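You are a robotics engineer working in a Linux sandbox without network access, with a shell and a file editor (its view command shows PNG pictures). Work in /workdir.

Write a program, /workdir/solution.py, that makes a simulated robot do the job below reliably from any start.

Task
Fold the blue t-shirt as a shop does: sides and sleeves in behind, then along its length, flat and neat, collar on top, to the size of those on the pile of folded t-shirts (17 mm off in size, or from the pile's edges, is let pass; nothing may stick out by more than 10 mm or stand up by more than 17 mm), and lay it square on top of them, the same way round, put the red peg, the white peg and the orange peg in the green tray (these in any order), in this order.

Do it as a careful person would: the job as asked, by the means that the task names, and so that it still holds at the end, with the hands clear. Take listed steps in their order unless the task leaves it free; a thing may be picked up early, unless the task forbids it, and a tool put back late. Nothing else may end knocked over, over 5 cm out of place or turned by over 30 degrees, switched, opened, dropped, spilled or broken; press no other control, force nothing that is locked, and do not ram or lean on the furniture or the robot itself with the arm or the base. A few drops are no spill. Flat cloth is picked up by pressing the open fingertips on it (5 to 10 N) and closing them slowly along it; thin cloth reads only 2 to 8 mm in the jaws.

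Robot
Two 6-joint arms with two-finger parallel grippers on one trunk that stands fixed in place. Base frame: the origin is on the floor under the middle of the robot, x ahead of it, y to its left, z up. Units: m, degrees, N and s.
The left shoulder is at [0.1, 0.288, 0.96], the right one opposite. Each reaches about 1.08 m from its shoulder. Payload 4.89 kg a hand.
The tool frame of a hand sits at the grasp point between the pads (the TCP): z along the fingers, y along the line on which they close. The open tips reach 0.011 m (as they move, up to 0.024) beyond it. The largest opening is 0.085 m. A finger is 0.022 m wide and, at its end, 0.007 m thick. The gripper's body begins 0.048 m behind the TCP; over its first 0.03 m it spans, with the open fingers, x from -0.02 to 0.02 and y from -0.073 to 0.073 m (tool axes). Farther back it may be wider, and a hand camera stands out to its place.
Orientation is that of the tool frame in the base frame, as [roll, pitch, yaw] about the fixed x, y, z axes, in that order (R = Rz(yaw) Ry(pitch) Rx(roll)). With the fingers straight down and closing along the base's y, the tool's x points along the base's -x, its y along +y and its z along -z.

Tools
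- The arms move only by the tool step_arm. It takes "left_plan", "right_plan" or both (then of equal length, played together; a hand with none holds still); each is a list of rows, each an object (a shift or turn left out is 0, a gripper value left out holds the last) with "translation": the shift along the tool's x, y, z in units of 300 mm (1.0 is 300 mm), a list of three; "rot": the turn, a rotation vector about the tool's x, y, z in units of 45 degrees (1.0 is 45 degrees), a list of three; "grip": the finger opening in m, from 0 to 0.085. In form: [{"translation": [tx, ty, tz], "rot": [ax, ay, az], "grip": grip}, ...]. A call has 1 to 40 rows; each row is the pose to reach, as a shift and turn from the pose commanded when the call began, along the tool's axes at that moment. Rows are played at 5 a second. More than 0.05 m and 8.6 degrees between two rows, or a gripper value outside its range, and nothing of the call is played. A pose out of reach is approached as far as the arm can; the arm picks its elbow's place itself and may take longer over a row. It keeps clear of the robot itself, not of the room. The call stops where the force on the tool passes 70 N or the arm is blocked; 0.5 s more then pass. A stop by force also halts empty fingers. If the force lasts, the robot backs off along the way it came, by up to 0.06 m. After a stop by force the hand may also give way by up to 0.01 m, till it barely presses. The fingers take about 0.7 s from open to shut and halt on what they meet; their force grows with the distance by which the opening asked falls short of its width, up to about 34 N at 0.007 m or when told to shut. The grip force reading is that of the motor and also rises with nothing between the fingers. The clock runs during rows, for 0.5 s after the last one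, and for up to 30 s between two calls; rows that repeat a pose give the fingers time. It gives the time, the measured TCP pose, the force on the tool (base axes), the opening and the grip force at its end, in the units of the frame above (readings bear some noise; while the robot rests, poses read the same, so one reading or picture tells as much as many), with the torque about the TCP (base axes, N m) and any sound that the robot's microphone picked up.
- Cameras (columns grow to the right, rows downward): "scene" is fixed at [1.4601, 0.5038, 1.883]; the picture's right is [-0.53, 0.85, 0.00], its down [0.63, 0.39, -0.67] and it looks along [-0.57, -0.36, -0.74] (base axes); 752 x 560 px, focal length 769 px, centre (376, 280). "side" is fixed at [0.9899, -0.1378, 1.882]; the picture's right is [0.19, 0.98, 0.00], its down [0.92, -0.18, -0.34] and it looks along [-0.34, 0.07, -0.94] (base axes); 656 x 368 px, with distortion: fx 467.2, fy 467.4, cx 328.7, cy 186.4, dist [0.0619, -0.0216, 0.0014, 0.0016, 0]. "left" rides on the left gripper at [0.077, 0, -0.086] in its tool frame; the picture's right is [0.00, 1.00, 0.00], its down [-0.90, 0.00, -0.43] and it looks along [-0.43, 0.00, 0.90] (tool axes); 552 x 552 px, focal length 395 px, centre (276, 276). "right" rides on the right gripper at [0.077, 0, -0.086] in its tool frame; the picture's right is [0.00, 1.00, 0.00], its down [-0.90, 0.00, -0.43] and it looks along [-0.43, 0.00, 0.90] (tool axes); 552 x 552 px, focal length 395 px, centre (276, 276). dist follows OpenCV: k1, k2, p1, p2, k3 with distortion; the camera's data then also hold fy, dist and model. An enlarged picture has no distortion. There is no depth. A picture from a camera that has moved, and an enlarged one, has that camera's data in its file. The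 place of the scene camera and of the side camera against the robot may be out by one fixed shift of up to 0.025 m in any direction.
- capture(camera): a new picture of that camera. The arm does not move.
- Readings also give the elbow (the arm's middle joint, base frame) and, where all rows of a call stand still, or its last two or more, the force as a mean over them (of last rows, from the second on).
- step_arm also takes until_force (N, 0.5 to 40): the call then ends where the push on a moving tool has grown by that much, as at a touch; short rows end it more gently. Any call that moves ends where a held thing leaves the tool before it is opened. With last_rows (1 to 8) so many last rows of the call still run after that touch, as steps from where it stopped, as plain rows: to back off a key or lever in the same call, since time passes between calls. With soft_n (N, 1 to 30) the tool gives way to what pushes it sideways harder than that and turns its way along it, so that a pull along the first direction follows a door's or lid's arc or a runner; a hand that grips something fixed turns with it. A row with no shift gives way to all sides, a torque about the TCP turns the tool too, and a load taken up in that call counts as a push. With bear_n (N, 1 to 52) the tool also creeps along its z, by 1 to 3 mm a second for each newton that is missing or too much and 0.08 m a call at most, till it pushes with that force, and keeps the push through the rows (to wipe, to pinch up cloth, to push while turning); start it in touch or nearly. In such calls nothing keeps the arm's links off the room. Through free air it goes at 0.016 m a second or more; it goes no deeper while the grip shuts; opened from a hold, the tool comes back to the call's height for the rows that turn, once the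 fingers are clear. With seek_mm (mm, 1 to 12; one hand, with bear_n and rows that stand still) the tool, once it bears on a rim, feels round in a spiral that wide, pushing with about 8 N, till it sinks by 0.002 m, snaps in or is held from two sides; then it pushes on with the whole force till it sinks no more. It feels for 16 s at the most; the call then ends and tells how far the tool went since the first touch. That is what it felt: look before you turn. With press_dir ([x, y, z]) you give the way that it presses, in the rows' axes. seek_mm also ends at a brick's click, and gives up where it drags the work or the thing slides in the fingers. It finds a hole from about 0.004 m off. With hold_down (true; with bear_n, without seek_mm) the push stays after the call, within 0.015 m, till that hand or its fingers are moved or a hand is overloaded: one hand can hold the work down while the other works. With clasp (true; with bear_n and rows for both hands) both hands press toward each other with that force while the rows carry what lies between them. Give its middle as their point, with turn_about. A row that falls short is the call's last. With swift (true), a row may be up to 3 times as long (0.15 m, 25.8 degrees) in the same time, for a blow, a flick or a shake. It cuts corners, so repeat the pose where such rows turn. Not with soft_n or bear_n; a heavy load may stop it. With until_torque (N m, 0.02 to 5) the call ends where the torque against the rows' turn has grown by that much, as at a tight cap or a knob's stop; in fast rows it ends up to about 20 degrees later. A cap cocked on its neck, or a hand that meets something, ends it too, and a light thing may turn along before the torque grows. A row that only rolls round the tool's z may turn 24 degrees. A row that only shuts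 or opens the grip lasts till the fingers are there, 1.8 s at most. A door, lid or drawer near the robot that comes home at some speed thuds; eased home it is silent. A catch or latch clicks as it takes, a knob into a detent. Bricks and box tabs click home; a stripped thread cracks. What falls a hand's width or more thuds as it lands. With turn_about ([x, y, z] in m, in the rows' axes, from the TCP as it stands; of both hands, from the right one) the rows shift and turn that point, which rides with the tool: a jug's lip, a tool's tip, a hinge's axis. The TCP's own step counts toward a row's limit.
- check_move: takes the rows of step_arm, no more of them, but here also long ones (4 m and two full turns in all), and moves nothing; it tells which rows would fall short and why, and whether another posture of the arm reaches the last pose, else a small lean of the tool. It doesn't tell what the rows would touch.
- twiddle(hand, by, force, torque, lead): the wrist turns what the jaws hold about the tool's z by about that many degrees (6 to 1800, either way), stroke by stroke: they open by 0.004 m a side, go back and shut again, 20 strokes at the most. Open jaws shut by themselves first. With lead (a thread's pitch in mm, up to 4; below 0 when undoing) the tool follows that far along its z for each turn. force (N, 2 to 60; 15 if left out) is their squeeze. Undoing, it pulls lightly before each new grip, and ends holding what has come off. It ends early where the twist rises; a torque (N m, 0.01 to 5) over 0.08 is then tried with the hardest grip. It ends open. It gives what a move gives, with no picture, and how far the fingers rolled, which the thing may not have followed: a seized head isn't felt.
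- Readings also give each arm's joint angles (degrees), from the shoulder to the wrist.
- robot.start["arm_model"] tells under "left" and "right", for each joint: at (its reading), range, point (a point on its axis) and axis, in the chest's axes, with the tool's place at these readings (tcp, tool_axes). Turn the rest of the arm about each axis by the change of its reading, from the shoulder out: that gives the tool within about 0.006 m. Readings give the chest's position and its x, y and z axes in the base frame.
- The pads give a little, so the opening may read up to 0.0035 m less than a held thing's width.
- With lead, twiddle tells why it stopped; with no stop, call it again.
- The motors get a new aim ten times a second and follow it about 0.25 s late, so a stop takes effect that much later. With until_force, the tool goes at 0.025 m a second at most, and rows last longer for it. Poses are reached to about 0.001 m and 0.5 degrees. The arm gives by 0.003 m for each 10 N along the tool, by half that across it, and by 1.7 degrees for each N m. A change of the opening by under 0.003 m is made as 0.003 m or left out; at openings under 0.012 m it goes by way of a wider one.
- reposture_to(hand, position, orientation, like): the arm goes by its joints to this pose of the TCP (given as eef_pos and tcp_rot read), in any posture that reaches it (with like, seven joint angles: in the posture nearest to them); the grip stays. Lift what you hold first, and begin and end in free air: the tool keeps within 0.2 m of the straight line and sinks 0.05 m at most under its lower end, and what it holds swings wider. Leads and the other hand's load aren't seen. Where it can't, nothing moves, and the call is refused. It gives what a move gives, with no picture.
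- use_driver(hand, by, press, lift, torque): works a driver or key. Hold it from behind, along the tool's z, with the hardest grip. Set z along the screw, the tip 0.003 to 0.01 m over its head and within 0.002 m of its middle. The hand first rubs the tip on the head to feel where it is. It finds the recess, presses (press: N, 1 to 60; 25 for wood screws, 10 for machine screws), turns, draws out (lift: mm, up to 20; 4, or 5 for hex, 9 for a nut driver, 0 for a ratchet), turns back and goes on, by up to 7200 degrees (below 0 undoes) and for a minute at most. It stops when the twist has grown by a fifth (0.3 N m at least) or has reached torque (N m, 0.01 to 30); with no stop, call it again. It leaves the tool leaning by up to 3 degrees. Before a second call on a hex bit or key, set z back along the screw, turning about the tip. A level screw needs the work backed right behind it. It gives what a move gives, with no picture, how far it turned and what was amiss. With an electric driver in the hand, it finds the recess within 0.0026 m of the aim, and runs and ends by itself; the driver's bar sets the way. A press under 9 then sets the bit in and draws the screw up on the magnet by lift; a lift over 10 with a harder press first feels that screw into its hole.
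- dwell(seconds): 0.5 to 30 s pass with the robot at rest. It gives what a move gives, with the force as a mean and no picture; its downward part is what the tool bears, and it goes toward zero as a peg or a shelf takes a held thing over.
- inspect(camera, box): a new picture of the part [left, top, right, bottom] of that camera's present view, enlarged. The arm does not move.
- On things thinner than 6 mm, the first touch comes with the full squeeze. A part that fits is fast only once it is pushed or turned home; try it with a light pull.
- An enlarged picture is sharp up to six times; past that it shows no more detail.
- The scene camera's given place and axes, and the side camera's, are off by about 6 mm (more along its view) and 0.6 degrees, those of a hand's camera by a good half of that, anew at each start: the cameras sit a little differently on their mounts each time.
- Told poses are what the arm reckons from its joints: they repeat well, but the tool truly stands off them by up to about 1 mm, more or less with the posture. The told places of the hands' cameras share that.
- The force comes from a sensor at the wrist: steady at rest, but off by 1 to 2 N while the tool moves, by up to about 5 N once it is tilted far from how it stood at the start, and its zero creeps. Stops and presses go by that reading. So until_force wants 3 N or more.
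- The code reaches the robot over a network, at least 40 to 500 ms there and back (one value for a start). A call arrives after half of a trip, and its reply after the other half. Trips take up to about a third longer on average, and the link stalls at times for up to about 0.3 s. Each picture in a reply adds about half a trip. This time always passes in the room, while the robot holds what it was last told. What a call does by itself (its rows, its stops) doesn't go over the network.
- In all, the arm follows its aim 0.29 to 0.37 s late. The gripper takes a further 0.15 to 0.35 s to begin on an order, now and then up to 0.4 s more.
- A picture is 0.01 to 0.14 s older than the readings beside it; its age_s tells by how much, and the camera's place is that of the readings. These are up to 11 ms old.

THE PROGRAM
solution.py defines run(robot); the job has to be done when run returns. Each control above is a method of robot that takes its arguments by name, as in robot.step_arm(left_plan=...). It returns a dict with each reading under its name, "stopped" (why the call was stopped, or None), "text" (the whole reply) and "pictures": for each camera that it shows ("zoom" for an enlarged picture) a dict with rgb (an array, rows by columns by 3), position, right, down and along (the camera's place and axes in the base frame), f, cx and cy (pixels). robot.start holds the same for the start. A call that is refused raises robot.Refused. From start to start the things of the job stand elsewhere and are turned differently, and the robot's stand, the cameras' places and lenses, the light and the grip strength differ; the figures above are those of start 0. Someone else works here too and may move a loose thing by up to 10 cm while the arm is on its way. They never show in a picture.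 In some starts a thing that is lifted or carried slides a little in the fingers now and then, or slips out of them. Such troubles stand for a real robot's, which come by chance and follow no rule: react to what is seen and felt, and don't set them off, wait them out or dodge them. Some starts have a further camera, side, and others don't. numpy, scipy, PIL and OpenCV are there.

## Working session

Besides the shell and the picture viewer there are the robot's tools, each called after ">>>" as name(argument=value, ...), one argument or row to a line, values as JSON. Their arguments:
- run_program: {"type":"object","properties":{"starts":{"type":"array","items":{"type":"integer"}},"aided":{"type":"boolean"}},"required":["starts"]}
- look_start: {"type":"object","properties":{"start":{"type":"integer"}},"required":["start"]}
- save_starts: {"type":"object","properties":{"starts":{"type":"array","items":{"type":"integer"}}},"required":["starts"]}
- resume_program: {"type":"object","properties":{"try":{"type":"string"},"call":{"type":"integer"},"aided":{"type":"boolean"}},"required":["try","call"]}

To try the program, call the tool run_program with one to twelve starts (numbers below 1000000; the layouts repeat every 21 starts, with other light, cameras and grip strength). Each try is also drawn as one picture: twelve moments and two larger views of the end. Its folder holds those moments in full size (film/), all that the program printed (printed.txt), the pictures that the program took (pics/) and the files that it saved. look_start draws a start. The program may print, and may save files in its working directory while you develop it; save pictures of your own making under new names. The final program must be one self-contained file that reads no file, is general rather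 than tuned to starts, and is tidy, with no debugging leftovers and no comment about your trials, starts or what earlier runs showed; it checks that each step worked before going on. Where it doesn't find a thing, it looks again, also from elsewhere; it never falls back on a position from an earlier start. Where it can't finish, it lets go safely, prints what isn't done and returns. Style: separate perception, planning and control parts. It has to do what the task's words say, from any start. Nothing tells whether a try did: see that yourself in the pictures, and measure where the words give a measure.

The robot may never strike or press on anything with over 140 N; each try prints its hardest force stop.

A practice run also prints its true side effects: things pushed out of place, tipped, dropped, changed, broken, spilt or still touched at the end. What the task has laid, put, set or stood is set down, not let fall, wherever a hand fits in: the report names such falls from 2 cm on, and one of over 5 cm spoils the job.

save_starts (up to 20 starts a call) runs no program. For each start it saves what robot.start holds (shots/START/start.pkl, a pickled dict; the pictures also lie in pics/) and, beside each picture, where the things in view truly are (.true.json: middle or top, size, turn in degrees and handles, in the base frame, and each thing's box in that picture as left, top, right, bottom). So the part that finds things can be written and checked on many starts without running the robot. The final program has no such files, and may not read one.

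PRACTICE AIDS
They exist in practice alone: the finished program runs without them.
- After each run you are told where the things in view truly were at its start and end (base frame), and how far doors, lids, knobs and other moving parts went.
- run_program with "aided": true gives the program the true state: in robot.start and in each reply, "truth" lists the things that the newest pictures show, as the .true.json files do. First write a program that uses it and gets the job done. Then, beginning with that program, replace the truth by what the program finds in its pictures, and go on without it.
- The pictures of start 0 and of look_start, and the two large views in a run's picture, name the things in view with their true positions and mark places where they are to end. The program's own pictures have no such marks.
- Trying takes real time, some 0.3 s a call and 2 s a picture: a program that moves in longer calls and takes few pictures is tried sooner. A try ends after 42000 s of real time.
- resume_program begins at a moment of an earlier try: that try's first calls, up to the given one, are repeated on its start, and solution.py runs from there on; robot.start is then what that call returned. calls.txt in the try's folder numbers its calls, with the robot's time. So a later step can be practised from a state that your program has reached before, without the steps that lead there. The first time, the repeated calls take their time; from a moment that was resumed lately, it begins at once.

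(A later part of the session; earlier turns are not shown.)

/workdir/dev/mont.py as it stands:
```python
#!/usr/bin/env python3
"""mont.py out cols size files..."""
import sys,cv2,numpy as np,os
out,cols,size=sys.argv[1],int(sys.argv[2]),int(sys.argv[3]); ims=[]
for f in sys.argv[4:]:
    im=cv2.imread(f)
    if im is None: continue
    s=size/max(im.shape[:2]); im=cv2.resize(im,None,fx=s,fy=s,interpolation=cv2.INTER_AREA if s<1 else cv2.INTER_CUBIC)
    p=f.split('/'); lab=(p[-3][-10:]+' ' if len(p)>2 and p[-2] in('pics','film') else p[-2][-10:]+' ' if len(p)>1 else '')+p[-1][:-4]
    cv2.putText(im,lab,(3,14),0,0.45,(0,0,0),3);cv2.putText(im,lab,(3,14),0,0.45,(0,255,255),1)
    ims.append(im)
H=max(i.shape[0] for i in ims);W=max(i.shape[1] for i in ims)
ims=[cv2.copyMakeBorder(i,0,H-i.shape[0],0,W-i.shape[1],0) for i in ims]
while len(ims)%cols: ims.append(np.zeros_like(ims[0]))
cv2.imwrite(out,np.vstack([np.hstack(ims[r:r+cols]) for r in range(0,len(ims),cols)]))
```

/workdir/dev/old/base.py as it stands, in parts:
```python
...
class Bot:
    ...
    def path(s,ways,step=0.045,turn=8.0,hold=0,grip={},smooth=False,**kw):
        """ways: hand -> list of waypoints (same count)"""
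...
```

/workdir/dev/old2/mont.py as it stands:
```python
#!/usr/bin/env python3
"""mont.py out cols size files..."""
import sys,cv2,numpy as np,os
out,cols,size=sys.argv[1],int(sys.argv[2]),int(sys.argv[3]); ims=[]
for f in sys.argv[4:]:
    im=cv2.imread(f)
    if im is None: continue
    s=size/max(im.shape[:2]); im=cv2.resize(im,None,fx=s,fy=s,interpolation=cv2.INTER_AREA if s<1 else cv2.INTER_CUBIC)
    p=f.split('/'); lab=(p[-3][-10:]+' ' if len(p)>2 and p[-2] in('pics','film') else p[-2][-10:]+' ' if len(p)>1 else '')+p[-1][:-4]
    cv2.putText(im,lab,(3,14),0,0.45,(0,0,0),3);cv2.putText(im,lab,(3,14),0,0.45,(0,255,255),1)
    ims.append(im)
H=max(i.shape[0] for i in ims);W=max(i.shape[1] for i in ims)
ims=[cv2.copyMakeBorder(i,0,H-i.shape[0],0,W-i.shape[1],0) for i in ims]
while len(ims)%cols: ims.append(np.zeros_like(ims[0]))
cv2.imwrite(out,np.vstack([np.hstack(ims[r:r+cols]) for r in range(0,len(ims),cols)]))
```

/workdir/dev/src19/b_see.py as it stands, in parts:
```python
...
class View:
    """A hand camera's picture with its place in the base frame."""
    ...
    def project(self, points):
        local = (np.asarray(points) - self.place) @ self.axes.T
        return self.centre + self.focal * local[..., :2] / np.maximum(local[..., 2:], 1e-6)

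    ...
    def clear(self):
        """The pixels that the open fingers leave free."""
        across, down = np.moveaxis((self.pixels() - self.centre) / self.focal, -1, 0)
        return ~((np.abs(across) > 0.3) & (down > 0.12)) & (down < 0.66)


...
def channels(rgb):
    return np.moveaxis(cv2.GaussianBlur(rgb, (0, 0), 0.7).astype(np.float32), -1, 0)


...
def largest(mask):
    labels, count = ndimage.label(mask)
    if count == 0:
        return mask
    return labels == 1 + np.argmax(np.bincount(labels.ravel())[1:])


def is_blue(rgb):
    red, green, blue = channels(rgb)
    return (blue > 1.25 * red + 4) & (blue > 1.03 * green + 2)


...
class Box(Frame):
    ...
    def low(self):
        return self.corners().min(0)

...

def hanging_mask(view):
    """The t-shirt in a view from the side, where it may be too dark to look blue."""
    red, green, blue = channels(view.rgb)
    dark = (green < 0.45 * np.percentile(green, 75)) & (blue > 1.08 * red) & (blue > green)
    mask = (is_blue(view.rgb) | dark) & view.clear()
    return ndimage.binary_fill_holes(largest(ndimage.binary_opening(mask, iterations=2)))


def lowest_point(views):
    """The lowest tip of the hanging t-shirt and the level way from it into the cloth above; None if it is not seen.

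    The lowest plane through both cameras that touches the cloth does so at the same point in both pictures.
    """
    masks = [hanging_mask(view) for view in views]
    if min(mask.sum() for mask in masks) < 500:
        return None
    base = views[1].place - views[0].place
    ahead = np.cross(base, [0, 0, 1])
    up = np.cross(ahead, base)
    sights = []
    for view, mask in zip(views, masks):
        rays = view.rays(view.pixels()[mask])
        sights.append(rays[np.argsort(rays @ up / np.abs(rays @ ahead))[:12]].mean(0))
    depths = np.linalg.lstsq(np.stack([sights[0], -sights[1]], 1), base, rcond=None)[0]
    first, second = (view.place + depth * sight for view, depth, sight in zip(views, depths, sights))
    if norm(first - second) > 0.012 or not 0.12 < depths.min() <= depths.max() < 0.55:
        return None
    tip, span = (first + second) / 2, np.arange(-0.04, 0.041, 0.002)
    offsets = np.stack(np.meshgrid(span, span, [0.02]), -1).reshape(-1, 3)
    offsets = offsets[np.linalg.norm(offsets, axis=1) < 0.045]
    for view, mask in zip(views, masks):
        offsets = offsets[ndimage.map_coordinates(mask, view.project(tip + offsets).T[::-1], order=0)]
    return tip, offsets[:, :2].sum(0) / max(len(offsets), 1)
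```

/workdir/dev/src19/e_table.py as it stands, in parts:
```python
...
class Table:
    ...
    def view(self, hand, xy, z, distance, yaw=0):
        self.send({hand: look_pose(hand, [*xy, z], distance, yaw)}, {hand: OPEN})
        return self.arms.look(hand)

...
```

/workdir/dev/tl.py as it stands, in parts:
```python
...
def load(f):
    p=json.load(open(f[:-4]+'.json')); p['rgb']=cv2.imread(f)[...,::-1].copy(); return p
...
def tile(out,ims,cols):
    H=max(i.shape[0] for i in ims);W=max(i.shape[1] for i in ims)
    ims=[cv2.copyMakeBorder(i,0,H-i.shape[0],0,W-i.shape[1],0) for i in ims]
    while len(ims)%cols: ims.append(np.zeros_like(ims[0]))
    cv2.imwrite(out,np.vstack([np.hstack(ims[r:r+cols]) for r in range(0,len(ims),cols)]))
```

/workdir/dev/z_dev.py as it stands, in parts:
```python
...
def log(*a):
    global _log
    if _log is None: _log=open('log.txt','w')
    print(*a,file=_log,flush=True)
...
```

View /workdir/tmp/a.png

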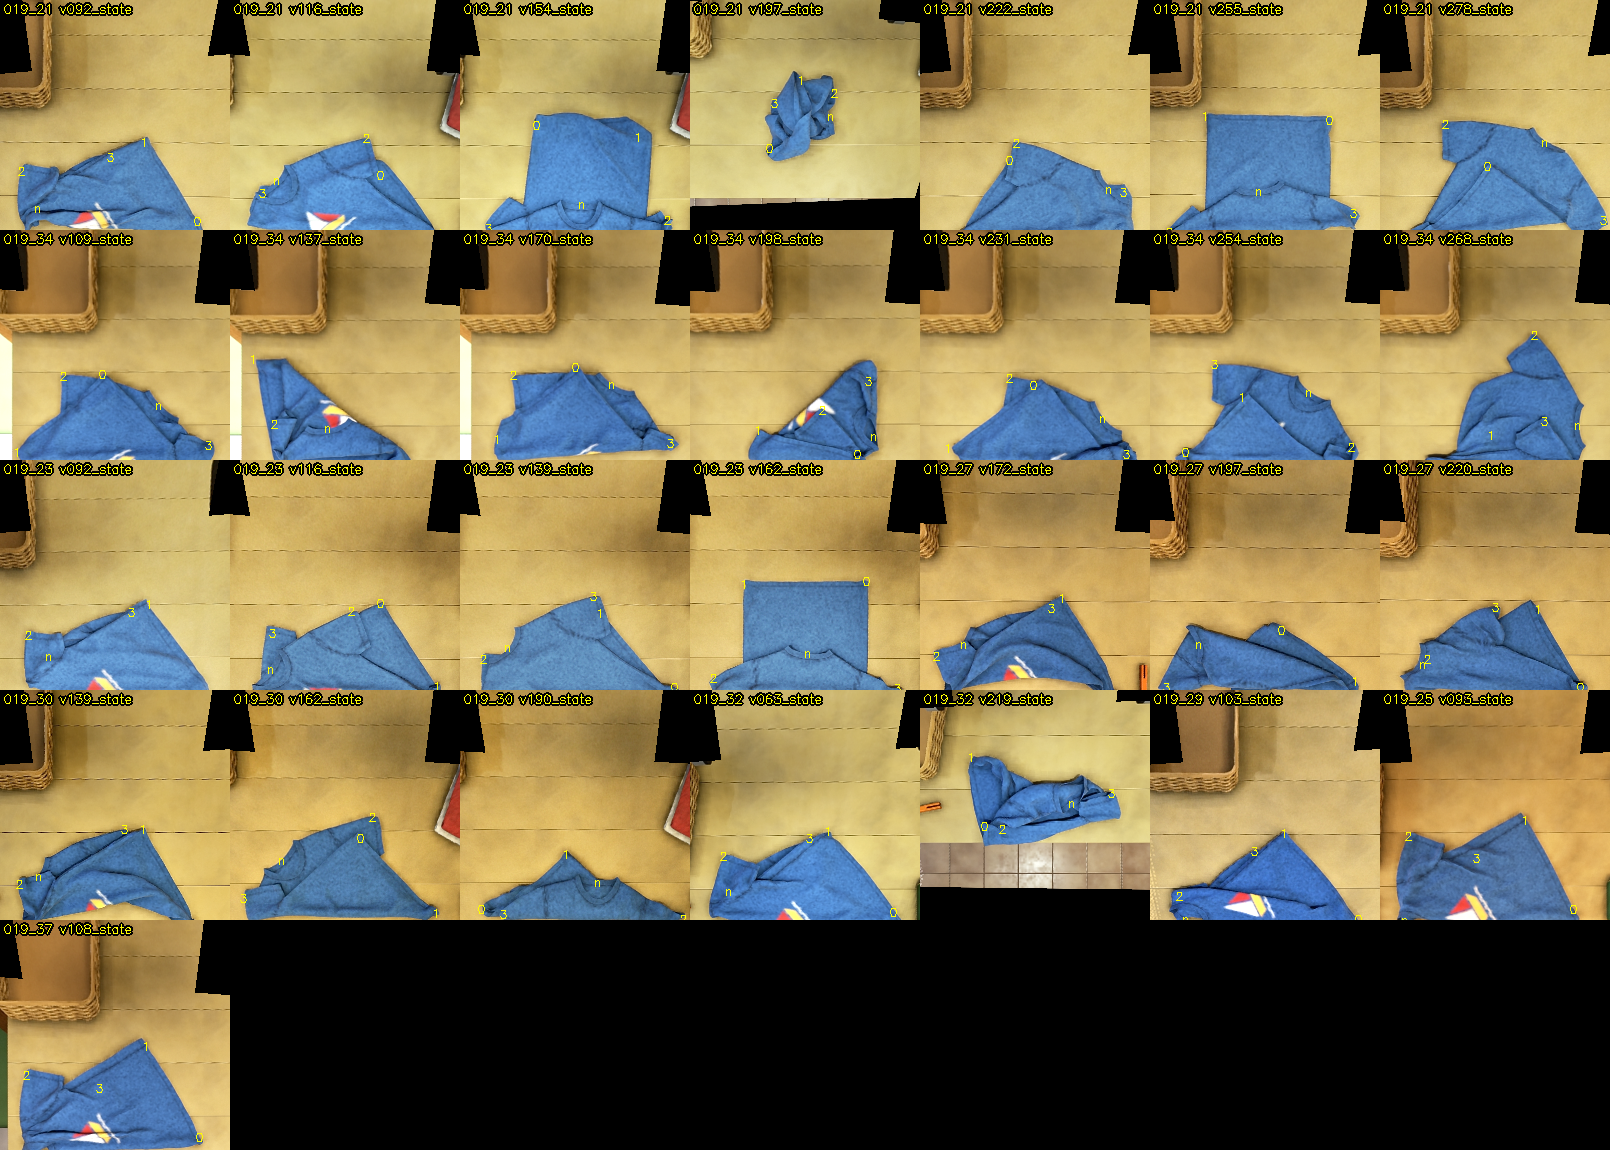

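```bash
cd /workdir && R=runs/019_start; sed -n '/#154 /,/#197 /p' ${R}21/log.txt | sed -E 's/own \[\[.*\]\] neck//; s/ R[0-9]+//; s/  +/ /g' | cut -c1-130 | grep -E "lowest|PIC|TROU" | tr '\n' ';' | cut -c1-1800; echo; echo; sed -n '/#63 /,/#104 /p' ${R}32/log.txt | sed -E 's/own \[\[.*\]\] neck.*//; s/ R[0-9]+//; s/  +/ /g' | cut -c1-190; echo;  sed -n '/#121 /,/#136 /p' ${R}37/log.txt | sed -E 's/own \[\[.*\]\] neck//; s/ R[0-9]+//; s/  +/ /g' | cut -c1-250
```

```text
#154 PIC right state [0.753, -0.076, 0.746] top 0.776;#163 PIC left hang [0.746, -0.059, 1.104] top 1.388;#165 PIC left hang [0.745, -0.059, 1.105] top 1.388; lowest (array([ 0.831, -0.091, 0.966]), array([0.003, 0.011]));#168 PIC left hang [0.741, -0.062, 1.003] top 1.289;#170 PIC left hang [0.741, -0.062, 1.002] top 1.289; lowest None;#173 PIC left hang [0.739, -0.064, 0.924] top 1.207;#175 PIC left hang [0.739, -0.064, 0.924] top 1.207; lowest (array([ 0.77 , -0.022, 0.795]), array([ 0.002, -0.012]));#178 PIC left hang [0.742, -0.061, 0.997] top 1.283;#180 PIC left hang [0.742, -0.061, 0.996] top 1.283; lowest None;#183 PIC left hang [0.739, -0.064, 0.919] top 1.202;#185 PIC left hang [0.739, -0.064, 0.919] top 1.202; lowest (array([ 0.771, -0.022, 0.79 ]), array([ 0.001, -0.012]));#188 PIC left hang [0.742, -0.061, 0.996] top 1.282;#190 PIC left hang [0.741, -0.061, 0.996] top 1.282; lowest None;TROUBLE the lowest tip of the t-shirt was not caught;#195 PIC scene trouble [0.841, -0.078, 0.764] top 0.83;#197 PIC right state [0.841, -0.078, 0.764] top 0.83;


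#63 PIC left state 
 fit [0.616 0.34 ] 294.3 1 0.42
 fit [0.704 0.143] 328.5 -1 0.5
#64 t109+3.3 5r | l [0.894 0.06 0.805] [-15 0 0] F[ 0.1 -0.3 0.5] w0.0403 
#65 t112+3.0 3r | l [0.895 0.061 0.749] [-15 0 0] F[-0.5 -0.4 0.4] w0.0403 
#66 t113+1.0 1r | l [0.895 0.061 0.746] [-15 0 0] F[-0.2 0.3 3.9] w0.0403 
#67 t114+1.0 1r | l [0.895 0.061 0.746] [-15 0 0] F[-0.5 0.2 5.2] w0.0403 
#68 t116+2.7 1r | l [0.895 0.06 0.747] [-15 0 -1] F[-0.3 -1.3 6.6] w0.0052 
#69 t118+2.0 6r | l [0.843 0.061 1.04 ] [-24 39 -18] F[ 3.1 0. -1.2] w0.0047 
#70 t119+0.9 1r 
#71 t122+2.8 10r | l [0.769 0.061 1.37 ] [-27 62 -32] F[ 4.5 0.3 -1.4] w0.0047 
#72 t124+2.4 8r | r [ 0.726 -0.104 0.952] [76 13 54] F[-1.7 -1.2 -1. ] w0.0853 
#73 PIC right hang 
#74 t126+1.9 5r | r [ 0.619 -0.022 0.951] [29 49 27] F[-1.8 -1. 0.3] w0.0853 
#75 PIC right hang 
 lowest (array([0.767, 0.019, 0.907]), array([-0.001, 0.004]))
#76 t128+1.8 1r | r [ 0.702 -0.017 0.92 ] [32 59 37] F[-2.5 -1.2 -0.4] w0.0499 
#77 t130+1.8 5r | r [0.779 0.031 0.92 ] [32 59 37] F[-2.8 -1.8 0.5] w0.0499 
#78 t132+1.6 1r | r [0.779 0.031 0.92 ] [32 59 37] F[-2.8 -1.8 0.5] w0.0 
#79 t133+1.1 2r | r [ 0.702 -0.016 0.92 ] [32 59 37] F[-2.7 -1.6 -0.6] w0.0499 
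#80 t134+1.6 4r | l [0.768 0.061 1.369] [-27 62 -32] F[ 4.8 -0.2 -1.7] w0.0047 
#81 t136+1.6 4r | r [ 0.612 -0.009 0.951] [24 51 23] F[-2.1 -1.1 0.3] w0.0853 
#82 PIC right hang 
#83 t138+1.9 5r | r [ 0.706 -0.098 0.951] [69 20 52] F[-1.2 -1.2 -0.7] w0.0853 
#84 PIC right hang 
 lowest (array([0.799, 0.029, 0.903]), array([-0.005, 0.005]))
#85 t139+1.5 3r | r [ 0.73 -0.005 0.917] [31 60 36] F[-2.5 -2. -0.1] w0.0499 
#86 t141+1.8 5r | r [0.807 0.042 0.916] [31 60 36] F[-3.2 -2. -0.1] w0.0499 
#87 t147+5.7 1r | r [0.807 0.042 0.916] [31 60 36] F[-3.3 -2. -0.1] w0.0008 
#88 t149+1.9 2r | r [ 0.731 -0.005 0.916] [31 60 36] F[-2.2 -1.4 0.4] w0.0499 
#89 t150+1.6 4r | l [0.768 0.061 1.37 ] [-27 62 -32] F[ 5. 0.3 -1.9] w0.0047 
#90 t152+1.8 5r | r [ 0.726 -0.104 0.951] [76 13 55] F[-0.8 -1.1 -1.6] w0.0853 
#91 PIC right hang 
#92 t154+1.9 5r | r [ 0.619 -0.022 0.952] [29 49 27] F[-1.8 -1.1 0.4] w0.0853 
#93 PIC right hang 
 lowest (array([0.792, 0.027, 0.904]), array([-0.004, 0.004]))
#94 t156+2.0 2r | r [ 0.723 -0.008 0.917] [31 60 37] F[-2.9 -1.3 0.1] w0.0499 
#95 t158+1.8 5r | r [0.8 0.039 0.917] [31 60 37] F[-3.1 -2.4 -0.3] w0.0499 
#96 t164+5.8 1r | r [0.8 0.039 0.917] [31 60 37] F[-3. -2.5 -0.5] w0.0016 
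#97 t166+2.5 9r | l [0.847 0.33 1.139] [-7 51 -6] F[ 4.1 0.7 -1.3] w0.0047 | r [ 0.846 -0.086 1.142] [23 47 20] F[-2.1 -1.1 0.1] w0.0 
TROUBLE the t-shirt slipped out of the fingers
#98 PIC scene trouble 
#99 t168+2.3 7r 
#100 t171+2.8 10r | l [0.769 0.06 1.37 ] [-27 62 -32] F[ 5. 0.2 -1.9] w0.0047 
#101 t174+2.4 8r | r [ 0.726 -0.104 0.951] [76 13 54] F[-1.1 -1.5 -0.9] w0.0853 
#102 PIC right hang 
#103 t176+1.9 5r | r [ 0.619 -0.022 0.952] [29 49 27] F[-1.8 -1.7 -0.1] w0.0853 
#104 PIC right hang 

#121 PIC right one [0.705, 0.11, 0.742] top 0.774
 fit [0.71 0.117] 269.2 1 0.96
 near [-0.094 -0.091 -0.087 -0.088 -0.089] corner [0.165 0.414]
 cuff [0.222 0.121]
#122 t223+3.9 10r | l [ 0.93 -0.006 0.81 ] [ 89 0 -34] F[-1.6 -1. 1. ] w0.0357 | r [ 0.858 -0.279 0.804] [-91 0 0] F[-0.7 -0.3 -0.9] w0.0357 
#123 t225+2.3 3r | l [ 0.932 -0.005 0.782] [ 89 0 -34] F[-2.5 -0.8 3. ] w0.0357 | r [ 0.858 -0.279 0.772] [-91 0 0] F[-0.4 -0.9 -0.3] w0.0357 stopped in row 3 (left hand): the force on the tool changed by as much as was asked; the commanded pose now 
#124 t226+0.9 1r | l [ 0.931 -0.005 0.782] [ 89 0 -34] F[-2.3 -1. 2.3] w0.0357 | r [ 0.858 -0.279 0.772] [-91 0 0] F[-0.3 -0.5 -0.1] w0.0357 
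#125 t227+0.9 1r | l [ 0.932 -0.005 0.782] [ 89 0 -34] F[-4.3 -0.8 4.9] w0.0353 | r [ 0.857 -0.279 0.769] [-91 0 0] F[-0.7 -0.2 -0.4] w0.0357 
#126 t228+0.9 1r | l [ 0.932 -0.005 0.782] [ 89 0 -34] F[-3.1 -1. 5.7] w0.0357 | r [ 0.858 -0.279 0.765] [-91 0 0] F[-0.9 -0.7 0.1] w0.0357 
#127 t229+0.9 1r | r [ 0.858 -0.278 0.763] [-91 0 0] F[-0.3 -0.8 -0.2] w0.0357 
#128 t230+1.0 1r | r [ 0.858 -0.279 0.759] [-91 0 0] F[-0.3 -0.2 -0.1] w0.0357 
#129 t230+0.9 1r | r [ 0.858 -0.279 0.757] [-91 0 0] F[-1.2 0.3 -0.3] w0.0357 
#130 t231+0.9 1r | r [ 0.858 -0.279 0.754] [-91 0 0] F[-0.5 -0.1 -0.1] w0.0357 
#131 t232+0.9 1r | r [ 0.858 -0.279 0.75 ] [-91 0 0] F[-1.3 -0.1 -0.1] w0.0357 
#132 t234+1.7 1r | l [ 0.932 -0.005 0.783] [ 89 0 -34] F[-2.2 -1. 7. ] w0.0 | r [ 0.858 -0.279 0.751] [-91 0 0] F[-1.4 0. -0.1] w0.0024 
#133 t235+1.3 3r | l [ 0.931 -0.005 0.829] [ 89 0 -34] F[-1.4 -0.8 0.9] w0.0347 | r [ 0.858 -0.279 0.8 ] [-91 0 0] F[-0.7 -0.5 -0.9] w0.0357 
TROUBLE the t-shirt was not pinched
#134 PIC scene trouble [0.705, 0.11, 0.742] top 0.772
#135 t239+3.3 10r | r [ 0.735 -0.153 1.203] [1 1 5] F[ 0. -0.6 -0.8] w0.0851 
#136 PIC right state [0.705, 0.11, 0.742] top 0.772
```

```bash
cd /workdir && R=runs/019_start; python dev/mont.py tmp/b.png 5 320 ${R}21/v{163,165,168,170,173}_hang.png ${R}32/v{073,075,091,093}_hang.png ${R}37/v134_trouble.png ${R}34/v{146,148,151,153}_hang.png ${R}37/v121_one.png  $(ls ${R}30/v*_hang.png | head -4) ${R}37/v108_state.png; python - <<'E'
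import json
for f in ('runs/019_start37/v121_one.json','runs/019_start37/v134_trouble.json'):
  for t in json.load(open(f))['all']: print(t['name'],t.get('centre'),t.get('size'),t.get('yaw'))
E
grep -n "found basket" runs/019_start37/log.txt
```

```text
blue t-shirt [0.732, -0.084, 0.746] None None
red peg [0.653, -0.502, 0.748] [0.096, 0.019, 0.016] 0.0
peg dish None [0.144, 0.104] -90.0
white peg [0.651, -0.447, 0.748] [0.096, 0.019, 0.016] 0.0
orange peg [0.657, -0.392, 0.748] [0.096, 0.019, 0.016] -180.0
blue t-shirt [0.733, -0.084, 0.746] None None
red peg [0.653, -0.502, 0.748] [0.096, 0.019, 0.016] 0.0
peg dish None [0.144, 0.104] -90.0
white peg [0.651, -0.447, 0.748] [0.096, 0.019, 0.016] 0.0
orange peg [0.657, -0.392, 0.748] [0.096, 0.019, 0.016] -180.0
wicker basket [1.106, 0.129, 0.775] [0.29, 0.24, 0.07] -3.0
12:   found basket [ 0.905 -0.01 ] 14
84:   found basket [ 0.9   -0.009] 12
93:   found basket [1.121 0.144] 0
312:   found basket [1.101 0.115] -10
321:   found basket [ 0.898 -0.011] 12
```

View /workdir/tmp/b.png

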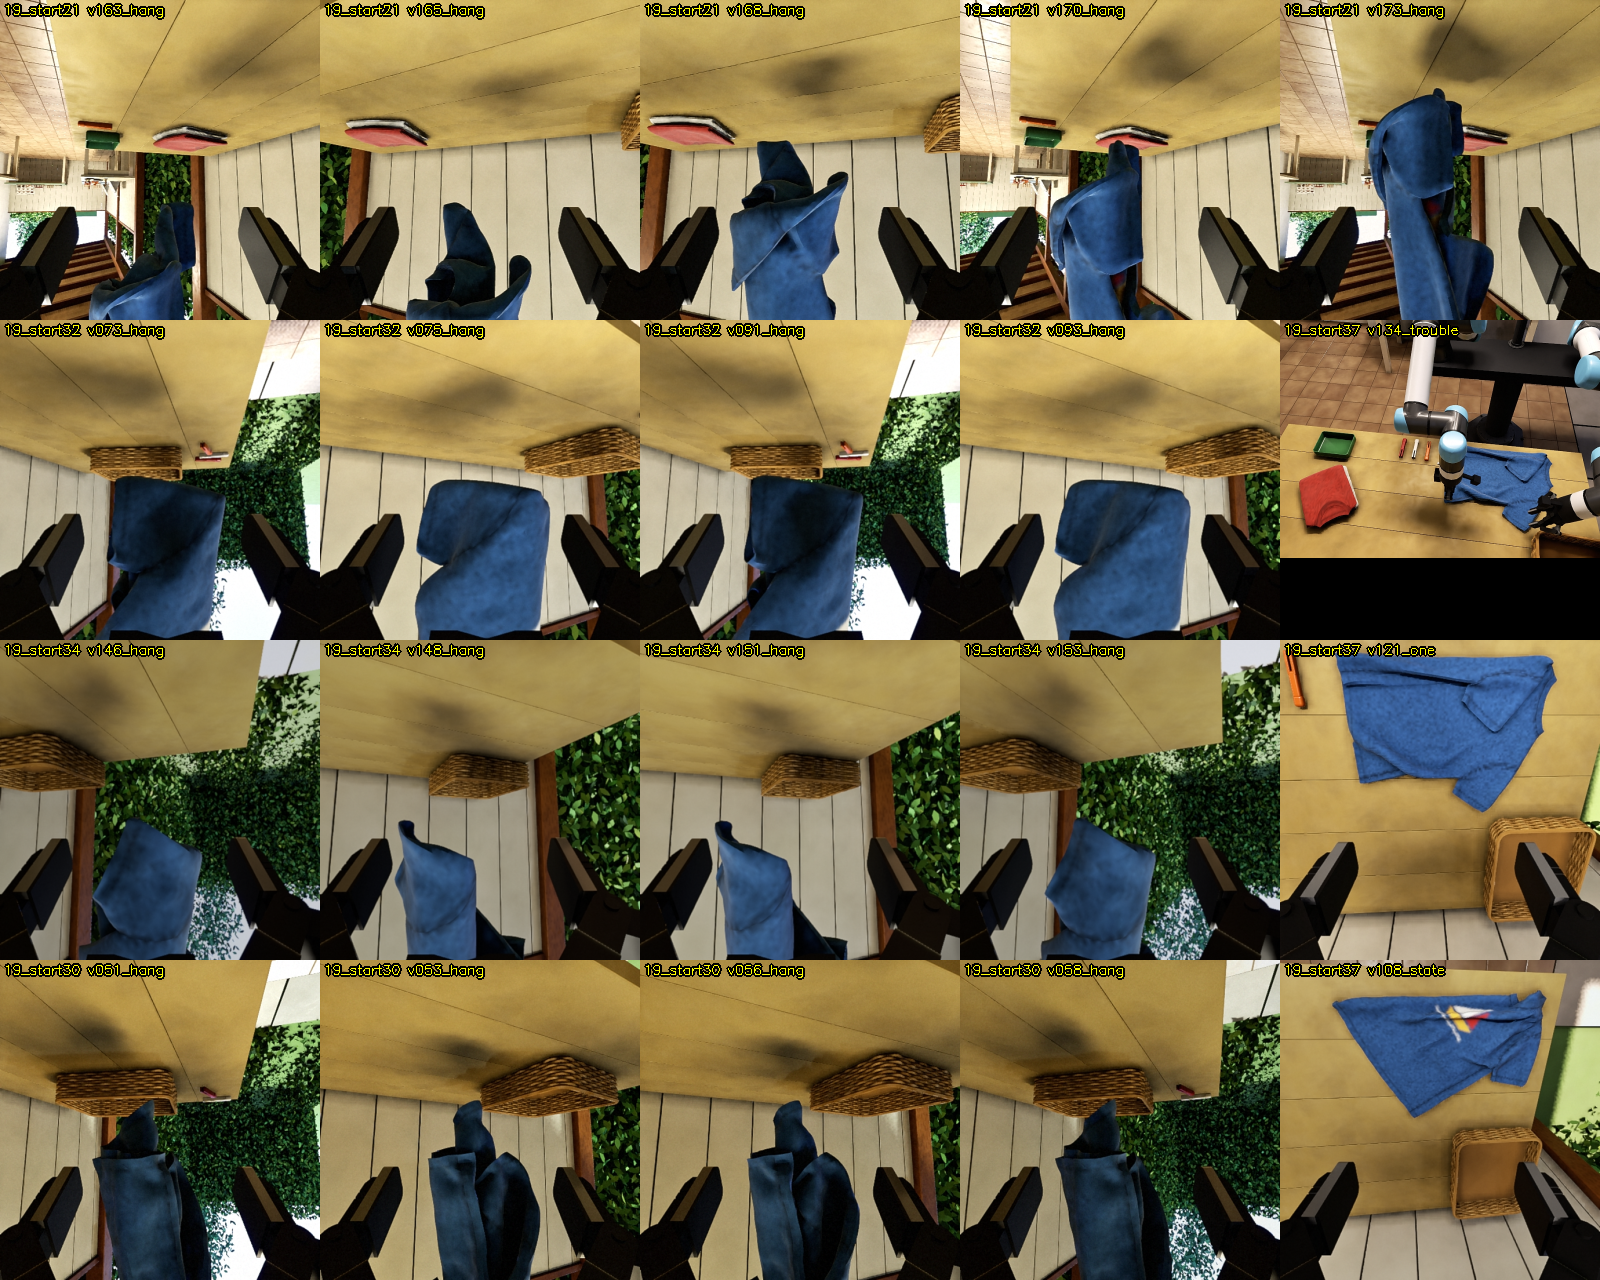

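```bash
cd /workdir && cat dev/tl.py dev/t_hang.py
```

```text
import sys,json,time,glob,os
for _f in sorted(glob.glob('/workdir/src/[a-c]*.py')): exec(compile(open(_f).read(),_f,'exec'))
np.set_printoptions(precision=3,suppress=True,linewidth=200)
def load(f):
    p=json.load(open(f[:-4]+'.json')); p['rgb']=cv2.imread(f)[...,::-1].copy(); return p
def show(plan,lines=(),label='',pts=()):
    o=plan.rgb.astype('f4'); o=np.clip(255*(o/max(1,np.percentile(o.max(-1),90))*0.85)**0.85,0,255).astype('u1')[...,::-1].copy()
    o[~plan.seen]//=2
    for L,c in lines:
        for p in L:
            r,cc=(p-plan.corner)/plan.step; cv2.circle(o,(int(round(cc)),int(round(r))),0,c,-1)
    for p in pts:
        r,cc=(np.array(p[:2])-plan.corner)/plan.step; cv2.drawMarker(o,(int(round(cc)),int(round(r))),(0,0,255),0,7,1)
    o=o[::-1,::-1].copy(); cv2.putText(o,label,(3,13),0,0.42,(0,0,0),3);cv2.putText(o,label,(3,13),0,0.42,(0,255,255),1); return o
def tile(out,ims,cols):
    H=max(i.shape[0] for i in ims);W=max(i.shape[1] for i in ims)
    ims=[cv2.copyMakeBorder(i,0,H-i.shape[0],0,W-i.shape[1],0) for i in ims]
    while len(ims)%cols: ims.append(np.zeros_like(ims[0]))
    cv2.imwrite(out,np.vstack([np.hstack(ims[r:r+cols]) for r in range(0,len(ims),cols)]))
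exec(open('/workdir/dev/tl.py').read())
def tangent(views):
    base=views[1].place-views[0].place; base/=norm(base); up=np.array([0,0,1.])-base[2]*base; up/=norm(up); rays=[]
    for v in views:
        r=v.rays(v.pixels()[hanging_mask(v)]); fw=np.cross(up,base); fw*=np.sign(fw@v.axes[2])
        el=(r@up)/(r@fw); rays.append(r[np.argsort(el)[:12]].mean(0))
    t=np.linalg.lstsq(np.stack([rays[0],-rays[1]],1),views[1].place-views[0].place,rcond=None)[0]
    P=[v.place+k*r for v,k,r in zip(views,t,rays)]
    return np.mean(P,0),norm(P[0]-P[1])
ims=[]
for s,a,b in eval(sys.argv[1]):
    ps=[load(f'/workdir/runs/017_start{s}/v{n:03d}_hang.png') for n in (a,b)]; V=[View(p,np.array(p['gains'])) for p in ps]
    P,res=tangent(V); C=np.array(ps[1]['truth']['own_corners']+[ps[1]['truth']['neck']]); d=np.linalg.norm(C-P,axis=1)
    print(s,a,P,round(res,3),'nearest',np.argmin(d),(C[np.argmin(d)]-P).round(3),'lowest',np.argmin(C[:,2]))
    for v,p in zip(V,ps):
        o=(255*(v.rgb/255)**0.7).astype('u1')[...,::-1].copy(); m=hanging_mask(v); o[m^ndimage.binary_erosion(m)]=(255,0,255)
        cv2.drawMarker(o,tuple(v.project(P).astype(int).tolist()),(0,0,255),0,20,2); o=o[::-1,::-1].copy()
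        for k,c in enumerate(p['truth']['own_corners']+[p['truth']['neck']]):
            u=551-v.project(np.array(c)); cv2.putText(o,'hHcCn'[k],(int(u[0])-6,int(u[1])+6),0,0.8,(0,255,255),2)
        cv2.putText(o,f'{s} {a}',(5,25),0,0.8,(255,255,255),2); ims.append(cv2.resize(o[:430,60:490],None,fx=0.62,fy=0.62,interpolation=cv2.INTER_AREA))
tile('/workdir/tmp/a.png',ims,6)
```

```bash
cd /workdir && cat > dev/t_hang.py <<'E'
exec(open('/workdir/dev/tl.py').read())
import re
pairs=[]
for d in sorted(glob.glob('/workdir/runs/'+sys.argv[1]+'_start*')):
    fs=sorted(glob.glob(d+'/v*_hang.png')); pairs+=list(zip(fs[::2],fs[1::2]))
ims=[];n=0
for pr in pairs:
    ps=[load(f) for f in pr]; V=[View(p,np.array(p['gains'])) for p in ps]
    r=lowest_point(V); t=ps[1]['truth']
    if t:
        C=np.array(t['own_corners']+[t['neck']]); low=C[np.argmin(C[:,2])]
    bad=r is None or (t and r[0][2]>low[2]+0.01) or (t and r[0][2]<low[2]-0.09)
    n+=bool(bad)
    if bad:
        print(pr[0][-22:],r and r[0],low)
        for v,p,f in zip(V,ps,pr):
            o=(255*(v.rgb/255)**0.6).astype('u1')[...,::-1].copy(); m=hanging_mask(v); o[m^ndimage.binary_erosion(m,iterations=2)]=(255,0,255)
            if r: cv2.drawMarker(o,tuple(v.project(r[0]).astype(int).tolist()),(0,0,255),0,20,2)
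            o=o[::-1,::-1].copy(); cv2.putText(o,f[-16:-9],(5,25),0,0.8,(255,255,255),2); ims.append(cv2.resize(o,None,fx=0.36,fy=0.36,interpolation=cv2.INTER_AREA))
print(n,len(pairs))
if ims: tile('/workdir/tmp/a.png',ims[:40],8)
E
python dev/t_hang.py 019
```

```text
_start21/v078_hang.png [0.733 0.047 0.875] [0.841 0.025 0.86 ]
_start21/v102_hang.png [ 0.731 -0.024  0.884] [ 0.772 -0.074  0.867]
_start21/v125_hang.png None [ 0.801 -0.034  0.863]
_start21/v130_hang.png None [ 0.801 -0.034  0.863]
_start21/v135_hang.png [0.73  0.018 0.828] [ 0.798 -0.037  0.784]
_start21/v140_hang.png [0.782 0.005 0.852] [ 0.801 -0.035  0.825]
_start21/v163_hang.png [ 0.831 -0.091  0.966] [ 0.839 -0.072  0.953]
_start21/v168_hang.png None [ 0.828 -0.076  0.856]
_start21/v173_hang.png [ 0.77  -0.022  0.795] [ 0.822 -0.08   0.776]
_start21/v178_hang.png None [ 0.828 -0.078  0.85 ]
_start21/v183_hang.png [ 0.771 -0.022  0.79 ] [ 0.822 -0.081  0.771]
_start21/v188_hang.png None [ 0.828 -0.078  0.85 ]
_start21/v208_hang.png [0.705 0.005 0.888] [0.761 0.098 0.863]
_start21/v231_hang.png None [0.795 0.037 0.861]
_start21/v236_hang.png None [0.796 0.036 0.861]
_start21/v241_hang.png [ 0.753 -0.048  0.831] [0.789 0.039 0.781]
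_start23/v102_hang.png [0.687 0.012 0.92 ] [ 0.81  -0.065  0.874]
_start23/v125_hang.png [0.692 0.019 0.886] [ 0.771 -0.051  0.858]
_start23/v148_hang.png [0.706 0.052 0.918] [ 0.803 -0.088  0.875]
_start29/v089_hang.png [0.685 0.027 0.88 ] [0.75  0.012 0.866]
_start30/v051_hang.png None [ 0.737 -0.002  0.867]
_start30/v056_hang.png None [ 0.737 -0.002  0.867]
_start30/v148_hang.png [0.778 0.057 0.888] [0.813 0.013 0.875]
_start30/v171_hang.png None [0.717 0.009 0.852]
_start34/v118_hang.png [ 0.751 -0.071  1.052] [ 0.717 -0.112  1.04 ]
_start34/v146_hang.png None [ 0.704 -0.118  0.938]
_start34/v151_hang.png None [ 0.705 -0.12   0.938]
_start34/v184_hang.png [0.673 0.043 0.899] [ 0.717 -0.09   0.876]
_start34/v207_hang.png None [0.738 0.    0.903]
_start34/v212_hang.png None [0.739 0.    0.902]
_start37/v084_hang.png None [0.762 0.033 0.915]
_start37/v089_hang.png None [0.763 0.033 0.915]
_start37/v094_hang.png [0.707 0.055 0.859] [0.76  0.034 0.834]
33 98
```

View /workdir/tmp/a.png

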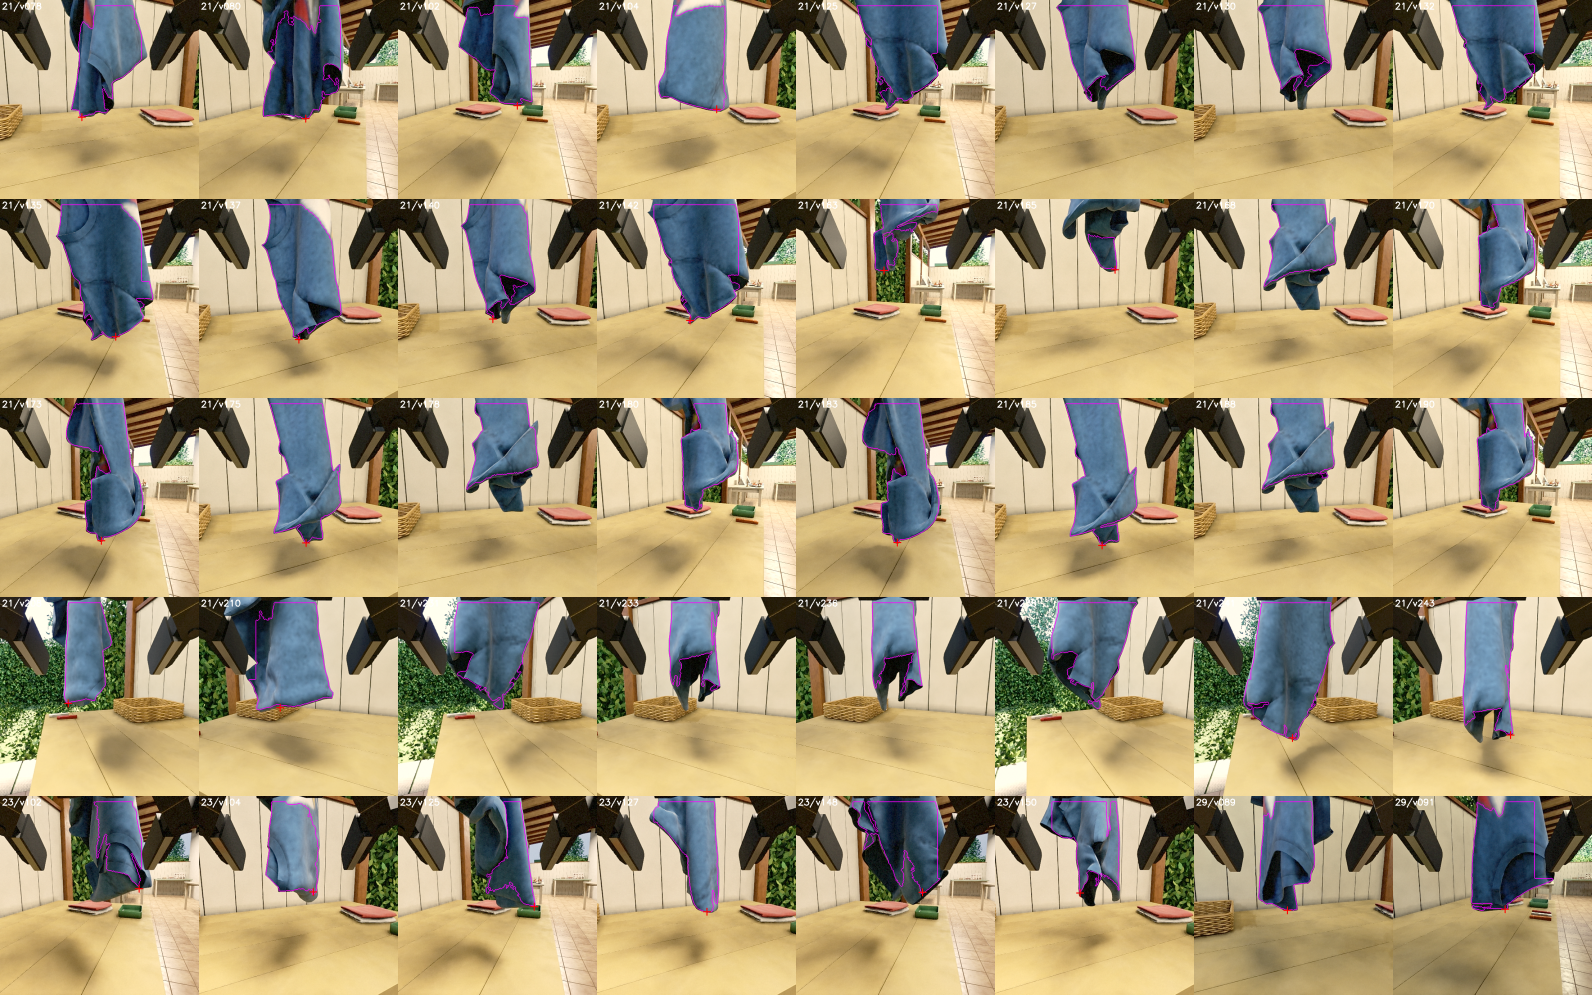

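```bash
cd /workdir && cat > /tmp/t.py <<'E'
exec(open('/workdir/dev/tl.py').read())
ims=[]
for f in ['21/v127','21/v168','21/v233','23/v102','23/v104','23/v148','23/v150','30/v051','30/v053','34/v146','34/v148','37/v084','37/v086','32/v073','28/v057','25/v057']:
    f='/workdir/runs/019_start'+f+'_hang.png'
    if not os.path.exists(f): continue
    p=load(f); v=View(p,np.array(p['gains'])); r,g,b=np.log(channels(v.rgb)+3)
    t=p['truth']; C=np.array(t['own_corners']+[t['neck']]); u=v.project(C[np.argmin(C[:,2])]).astype(int)
    s=lambda a:np.clip(128+a*200,0,255)
    o=np.dstack([s(b-g),np.full_like(g,128),s(r-g)]).astype('u1')
    o2=(255*(v.rgb/255)**0.5).astype('u1')[...,::-1]
    def cr(o): return cv2.getRectSubPix(np.ascontiguousarray(o),(200,200),(float(u[0]),float(u[1]+30)))[::-1,::-1]
    ims.append(np.hstack([cr(o2),cr(o)]))
    pts=[tuple(v.rgb[u[1]+d-1:u[1]+d+2,u[0]-1:u[0]+2].mean((0,1)).round().astype(int).tolist()) for d in (4,12,25)]
    print(f[-16:],pts,np.percentile(v.rgb[...,1],75),np.round(p['gains'],2))
tile('/workdir/tmp/a.png',ims,4)
E
python /tmp/t.py
```

```text
21/v127_hang.png [(191, 154, 77), (20, 20, 13), (23, 26, 21)] 164.0 [1.08 1.   0.9 ]
21/v168_hang.png [(13, 21, 17), (10, 25, 32), (11, 27, 36)] 178.0 [1.08 1.   0.9 ]
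21/v233_hang.png [(51, 54, 51), (60, 65, 62), (37, 38, 31)] 191.0 [1.13 1.   0.9 ]
23/v102_hang.png [(62, 42, 29), (43, 49, 46), (31, 37, 36)] 185.0 [1.09 1.   0.88]
23/v104_hang.png [(172, 148, 111), (54, 54, 47), (57, 65, 70)] 191.0 [1.09 1.   0.88]
23/v148_hang.png [(48, 57, 14), (23, 27, 18), (23, 29, 30)] 176.0 [1.09 1.   0.88]
23/v150_hang.png [(145, 124, 92), (39, 38, 30), (28, 33, 32)] 192.0 [1.09 1.   0.88]
30/v051_hang.png [(84, 55, 23), (20, 37, 49), (19, 35, 53)] 150.0 [0.99 1.   1.09]
30/v053_hang.png [(30, 39, 43), (19, 37, 56), (27, 49, 71)] 147.0 [0.99 1.   1.09]
34/v146_hang.png [(26, 45, 67), (29, 49, 72), (31, 54, 78)] 125.0 [1.05 1.   0.95]
34/v148_hang.png [(2, 3, 6), (1, 3, 6), (72, 97, 123)] 144.0 [1.05 1.   0.95]
37/v084_hang.png [(162, 141, 106), (9, 16, 20), (3, 9, 23)] 155.0 [1.05 1.   0.91]
37/v086_hang.png [(110, 100, 76), (6, 12, 19), (4, 11, 28)] 145.0 [1.05 1.   0.91]
32/v073_hang.png [(15, 23, 21), (9, 19, 26), (8, 19, 29)] 176.0 [1.07 1.   0.91]
```

View /workdir/tmp/a.png

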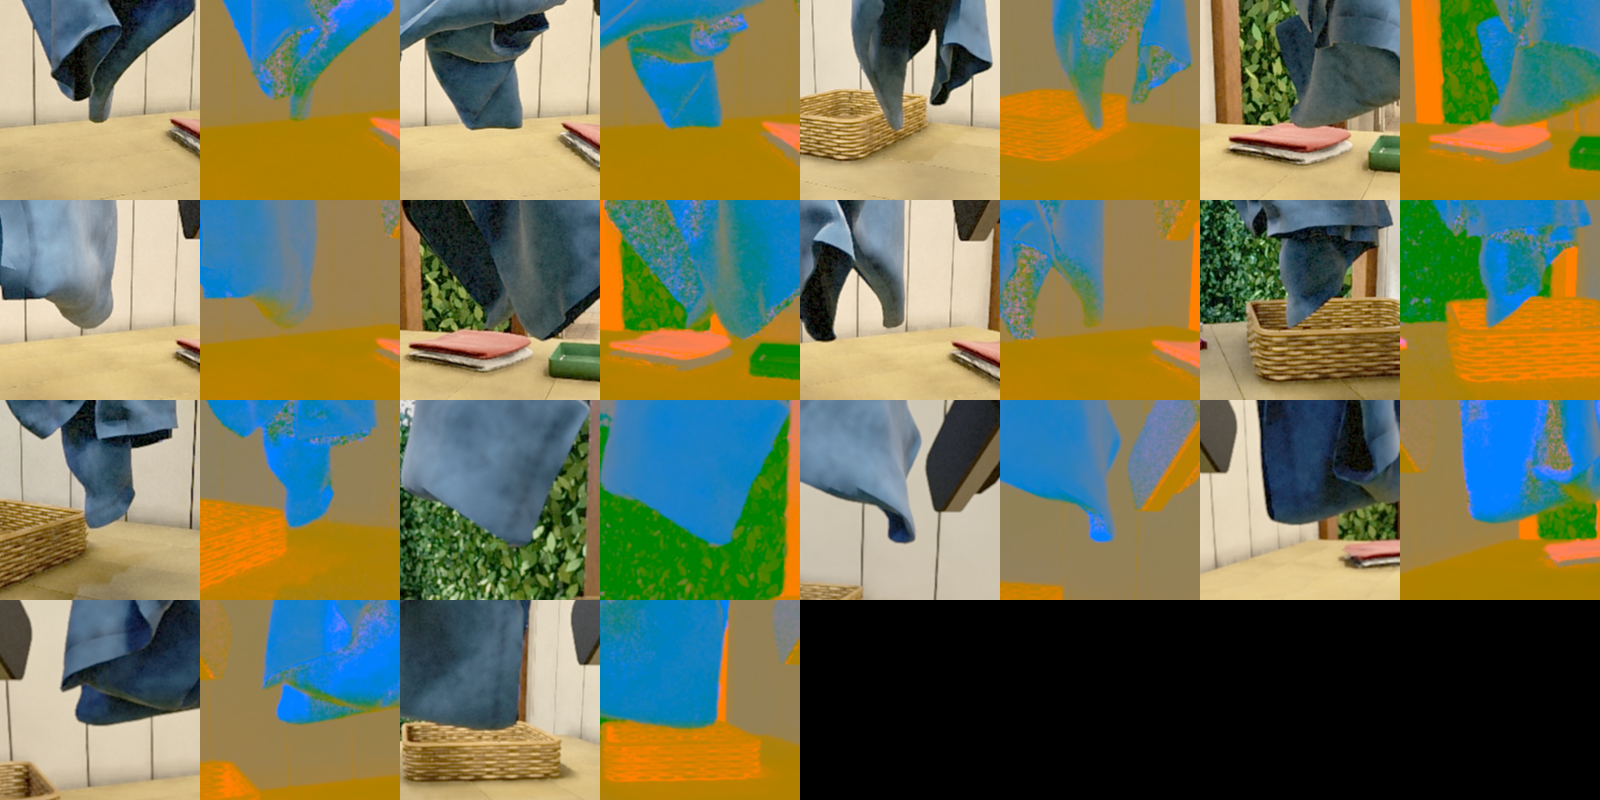

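```bash
cd /workdir && python - <<'E'
s=open('src/b_see.py').read()
a=s.index('def hanging_mask'); b=s.index('def lowest_point')
s=s[:a]+'''def hanging_mask(view):
    """The t-shirt in a view from the side, where shade and light from the table may turn it grey."""
    red, green, blue = channels(cv2.GaussianBlur(view.rgb, (0, 0), 1.2))
    grey = (green < 0.5 * np.percentile(green, 75)) & (blue + 3 > 0.8 * np.maximum(red, green))
    sure = ndimage.binary_opening(is_blue(view.rgb) & view.clear(), iterations=2)
    likely = ndimage.binary_opening((sure | grey) & view.clear(), iterations=3)
    seed = sure & largest(likely & ndimage.binary_dilation(sure, iterations=12))
    return ndimage.binary_fill_holes(ndimage.binary_dilation(seed, iterations=90, mask=likely))


'''+s[b:]
open('src/b_see.py','w').write(s)
E
python dev/t_hang.py 019
```

```text
_start21/v078_hang.png [0.734 0.047 0.875] [0.841 0.025 0.86 ]
_start21/v102_hang.png [ 0.723 -0.018  0.886] [ 0.772 -0.074  0.867]
_start21/v125_hang.png [ 0.797 -0.033  0.874] [ 0.801 -0.034  0.863]
_start21/v135_hang.png [0.731 0.016 0.827] [ 0.798 -0.037  0.784]
_start21/v140_hang.png [ 0.799 -0.029  0.836] [ 0.801 -0.035  0.825]
_start21/v168_hang.png [ 0.776 -0.024  0.874] [ 0.828 -0.076  0.856]
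_start21/v173_hang.png [ 0.771 -0.022  0.795] [ 0.822 -0.08   0.776]
_start21/v178_hang.png [ 0.78  -0.024  0.868] [ 0.828 -0.078  0.85 ]
_start21/v183_hang.png [ 0.771 -0.022  0.79 ] [ 0.822 -0.081  0.771]
_start21/v188_hang.png [ 0.779 -0.023  0.867] [ 0.828 -0.078  0.85 ]
_start21/v241_hang.png [ 0.769 -0.001  0.805] [0.789 0.039 0.781]
_start23/v125_hang.png [0.692 0.018 0.885] [ 0.771 -0.051  0.858]
_start23/v148_hang.png [0.725 0.028 0.893] [ 0.803 -0.088  0.875]
_start27/v229_hang.png [0.658 0.009 0.896] [ 0.675 -0.052  0.885]
_start29/v089_hang.png [0.685 0.026 0.88 ] [0.75  0.012 0.866]
_start30/v148_hang.png [0.782 0.049 0.886] [0.813 0.013 0.875]
_start34/v118_hang.png [0.791 0.008 1.081] [ 0.717 -0.112  1.04 ]
_start34/v146_hang.png None [ 0.704 -0.118  0.938]
_start34/v151_hang.png None [ 0.705 -0.12   0.938]
_start37/v094_hang.png [0.706 0.055 0.859] [0.76  0.034 0.834]
20 98
```

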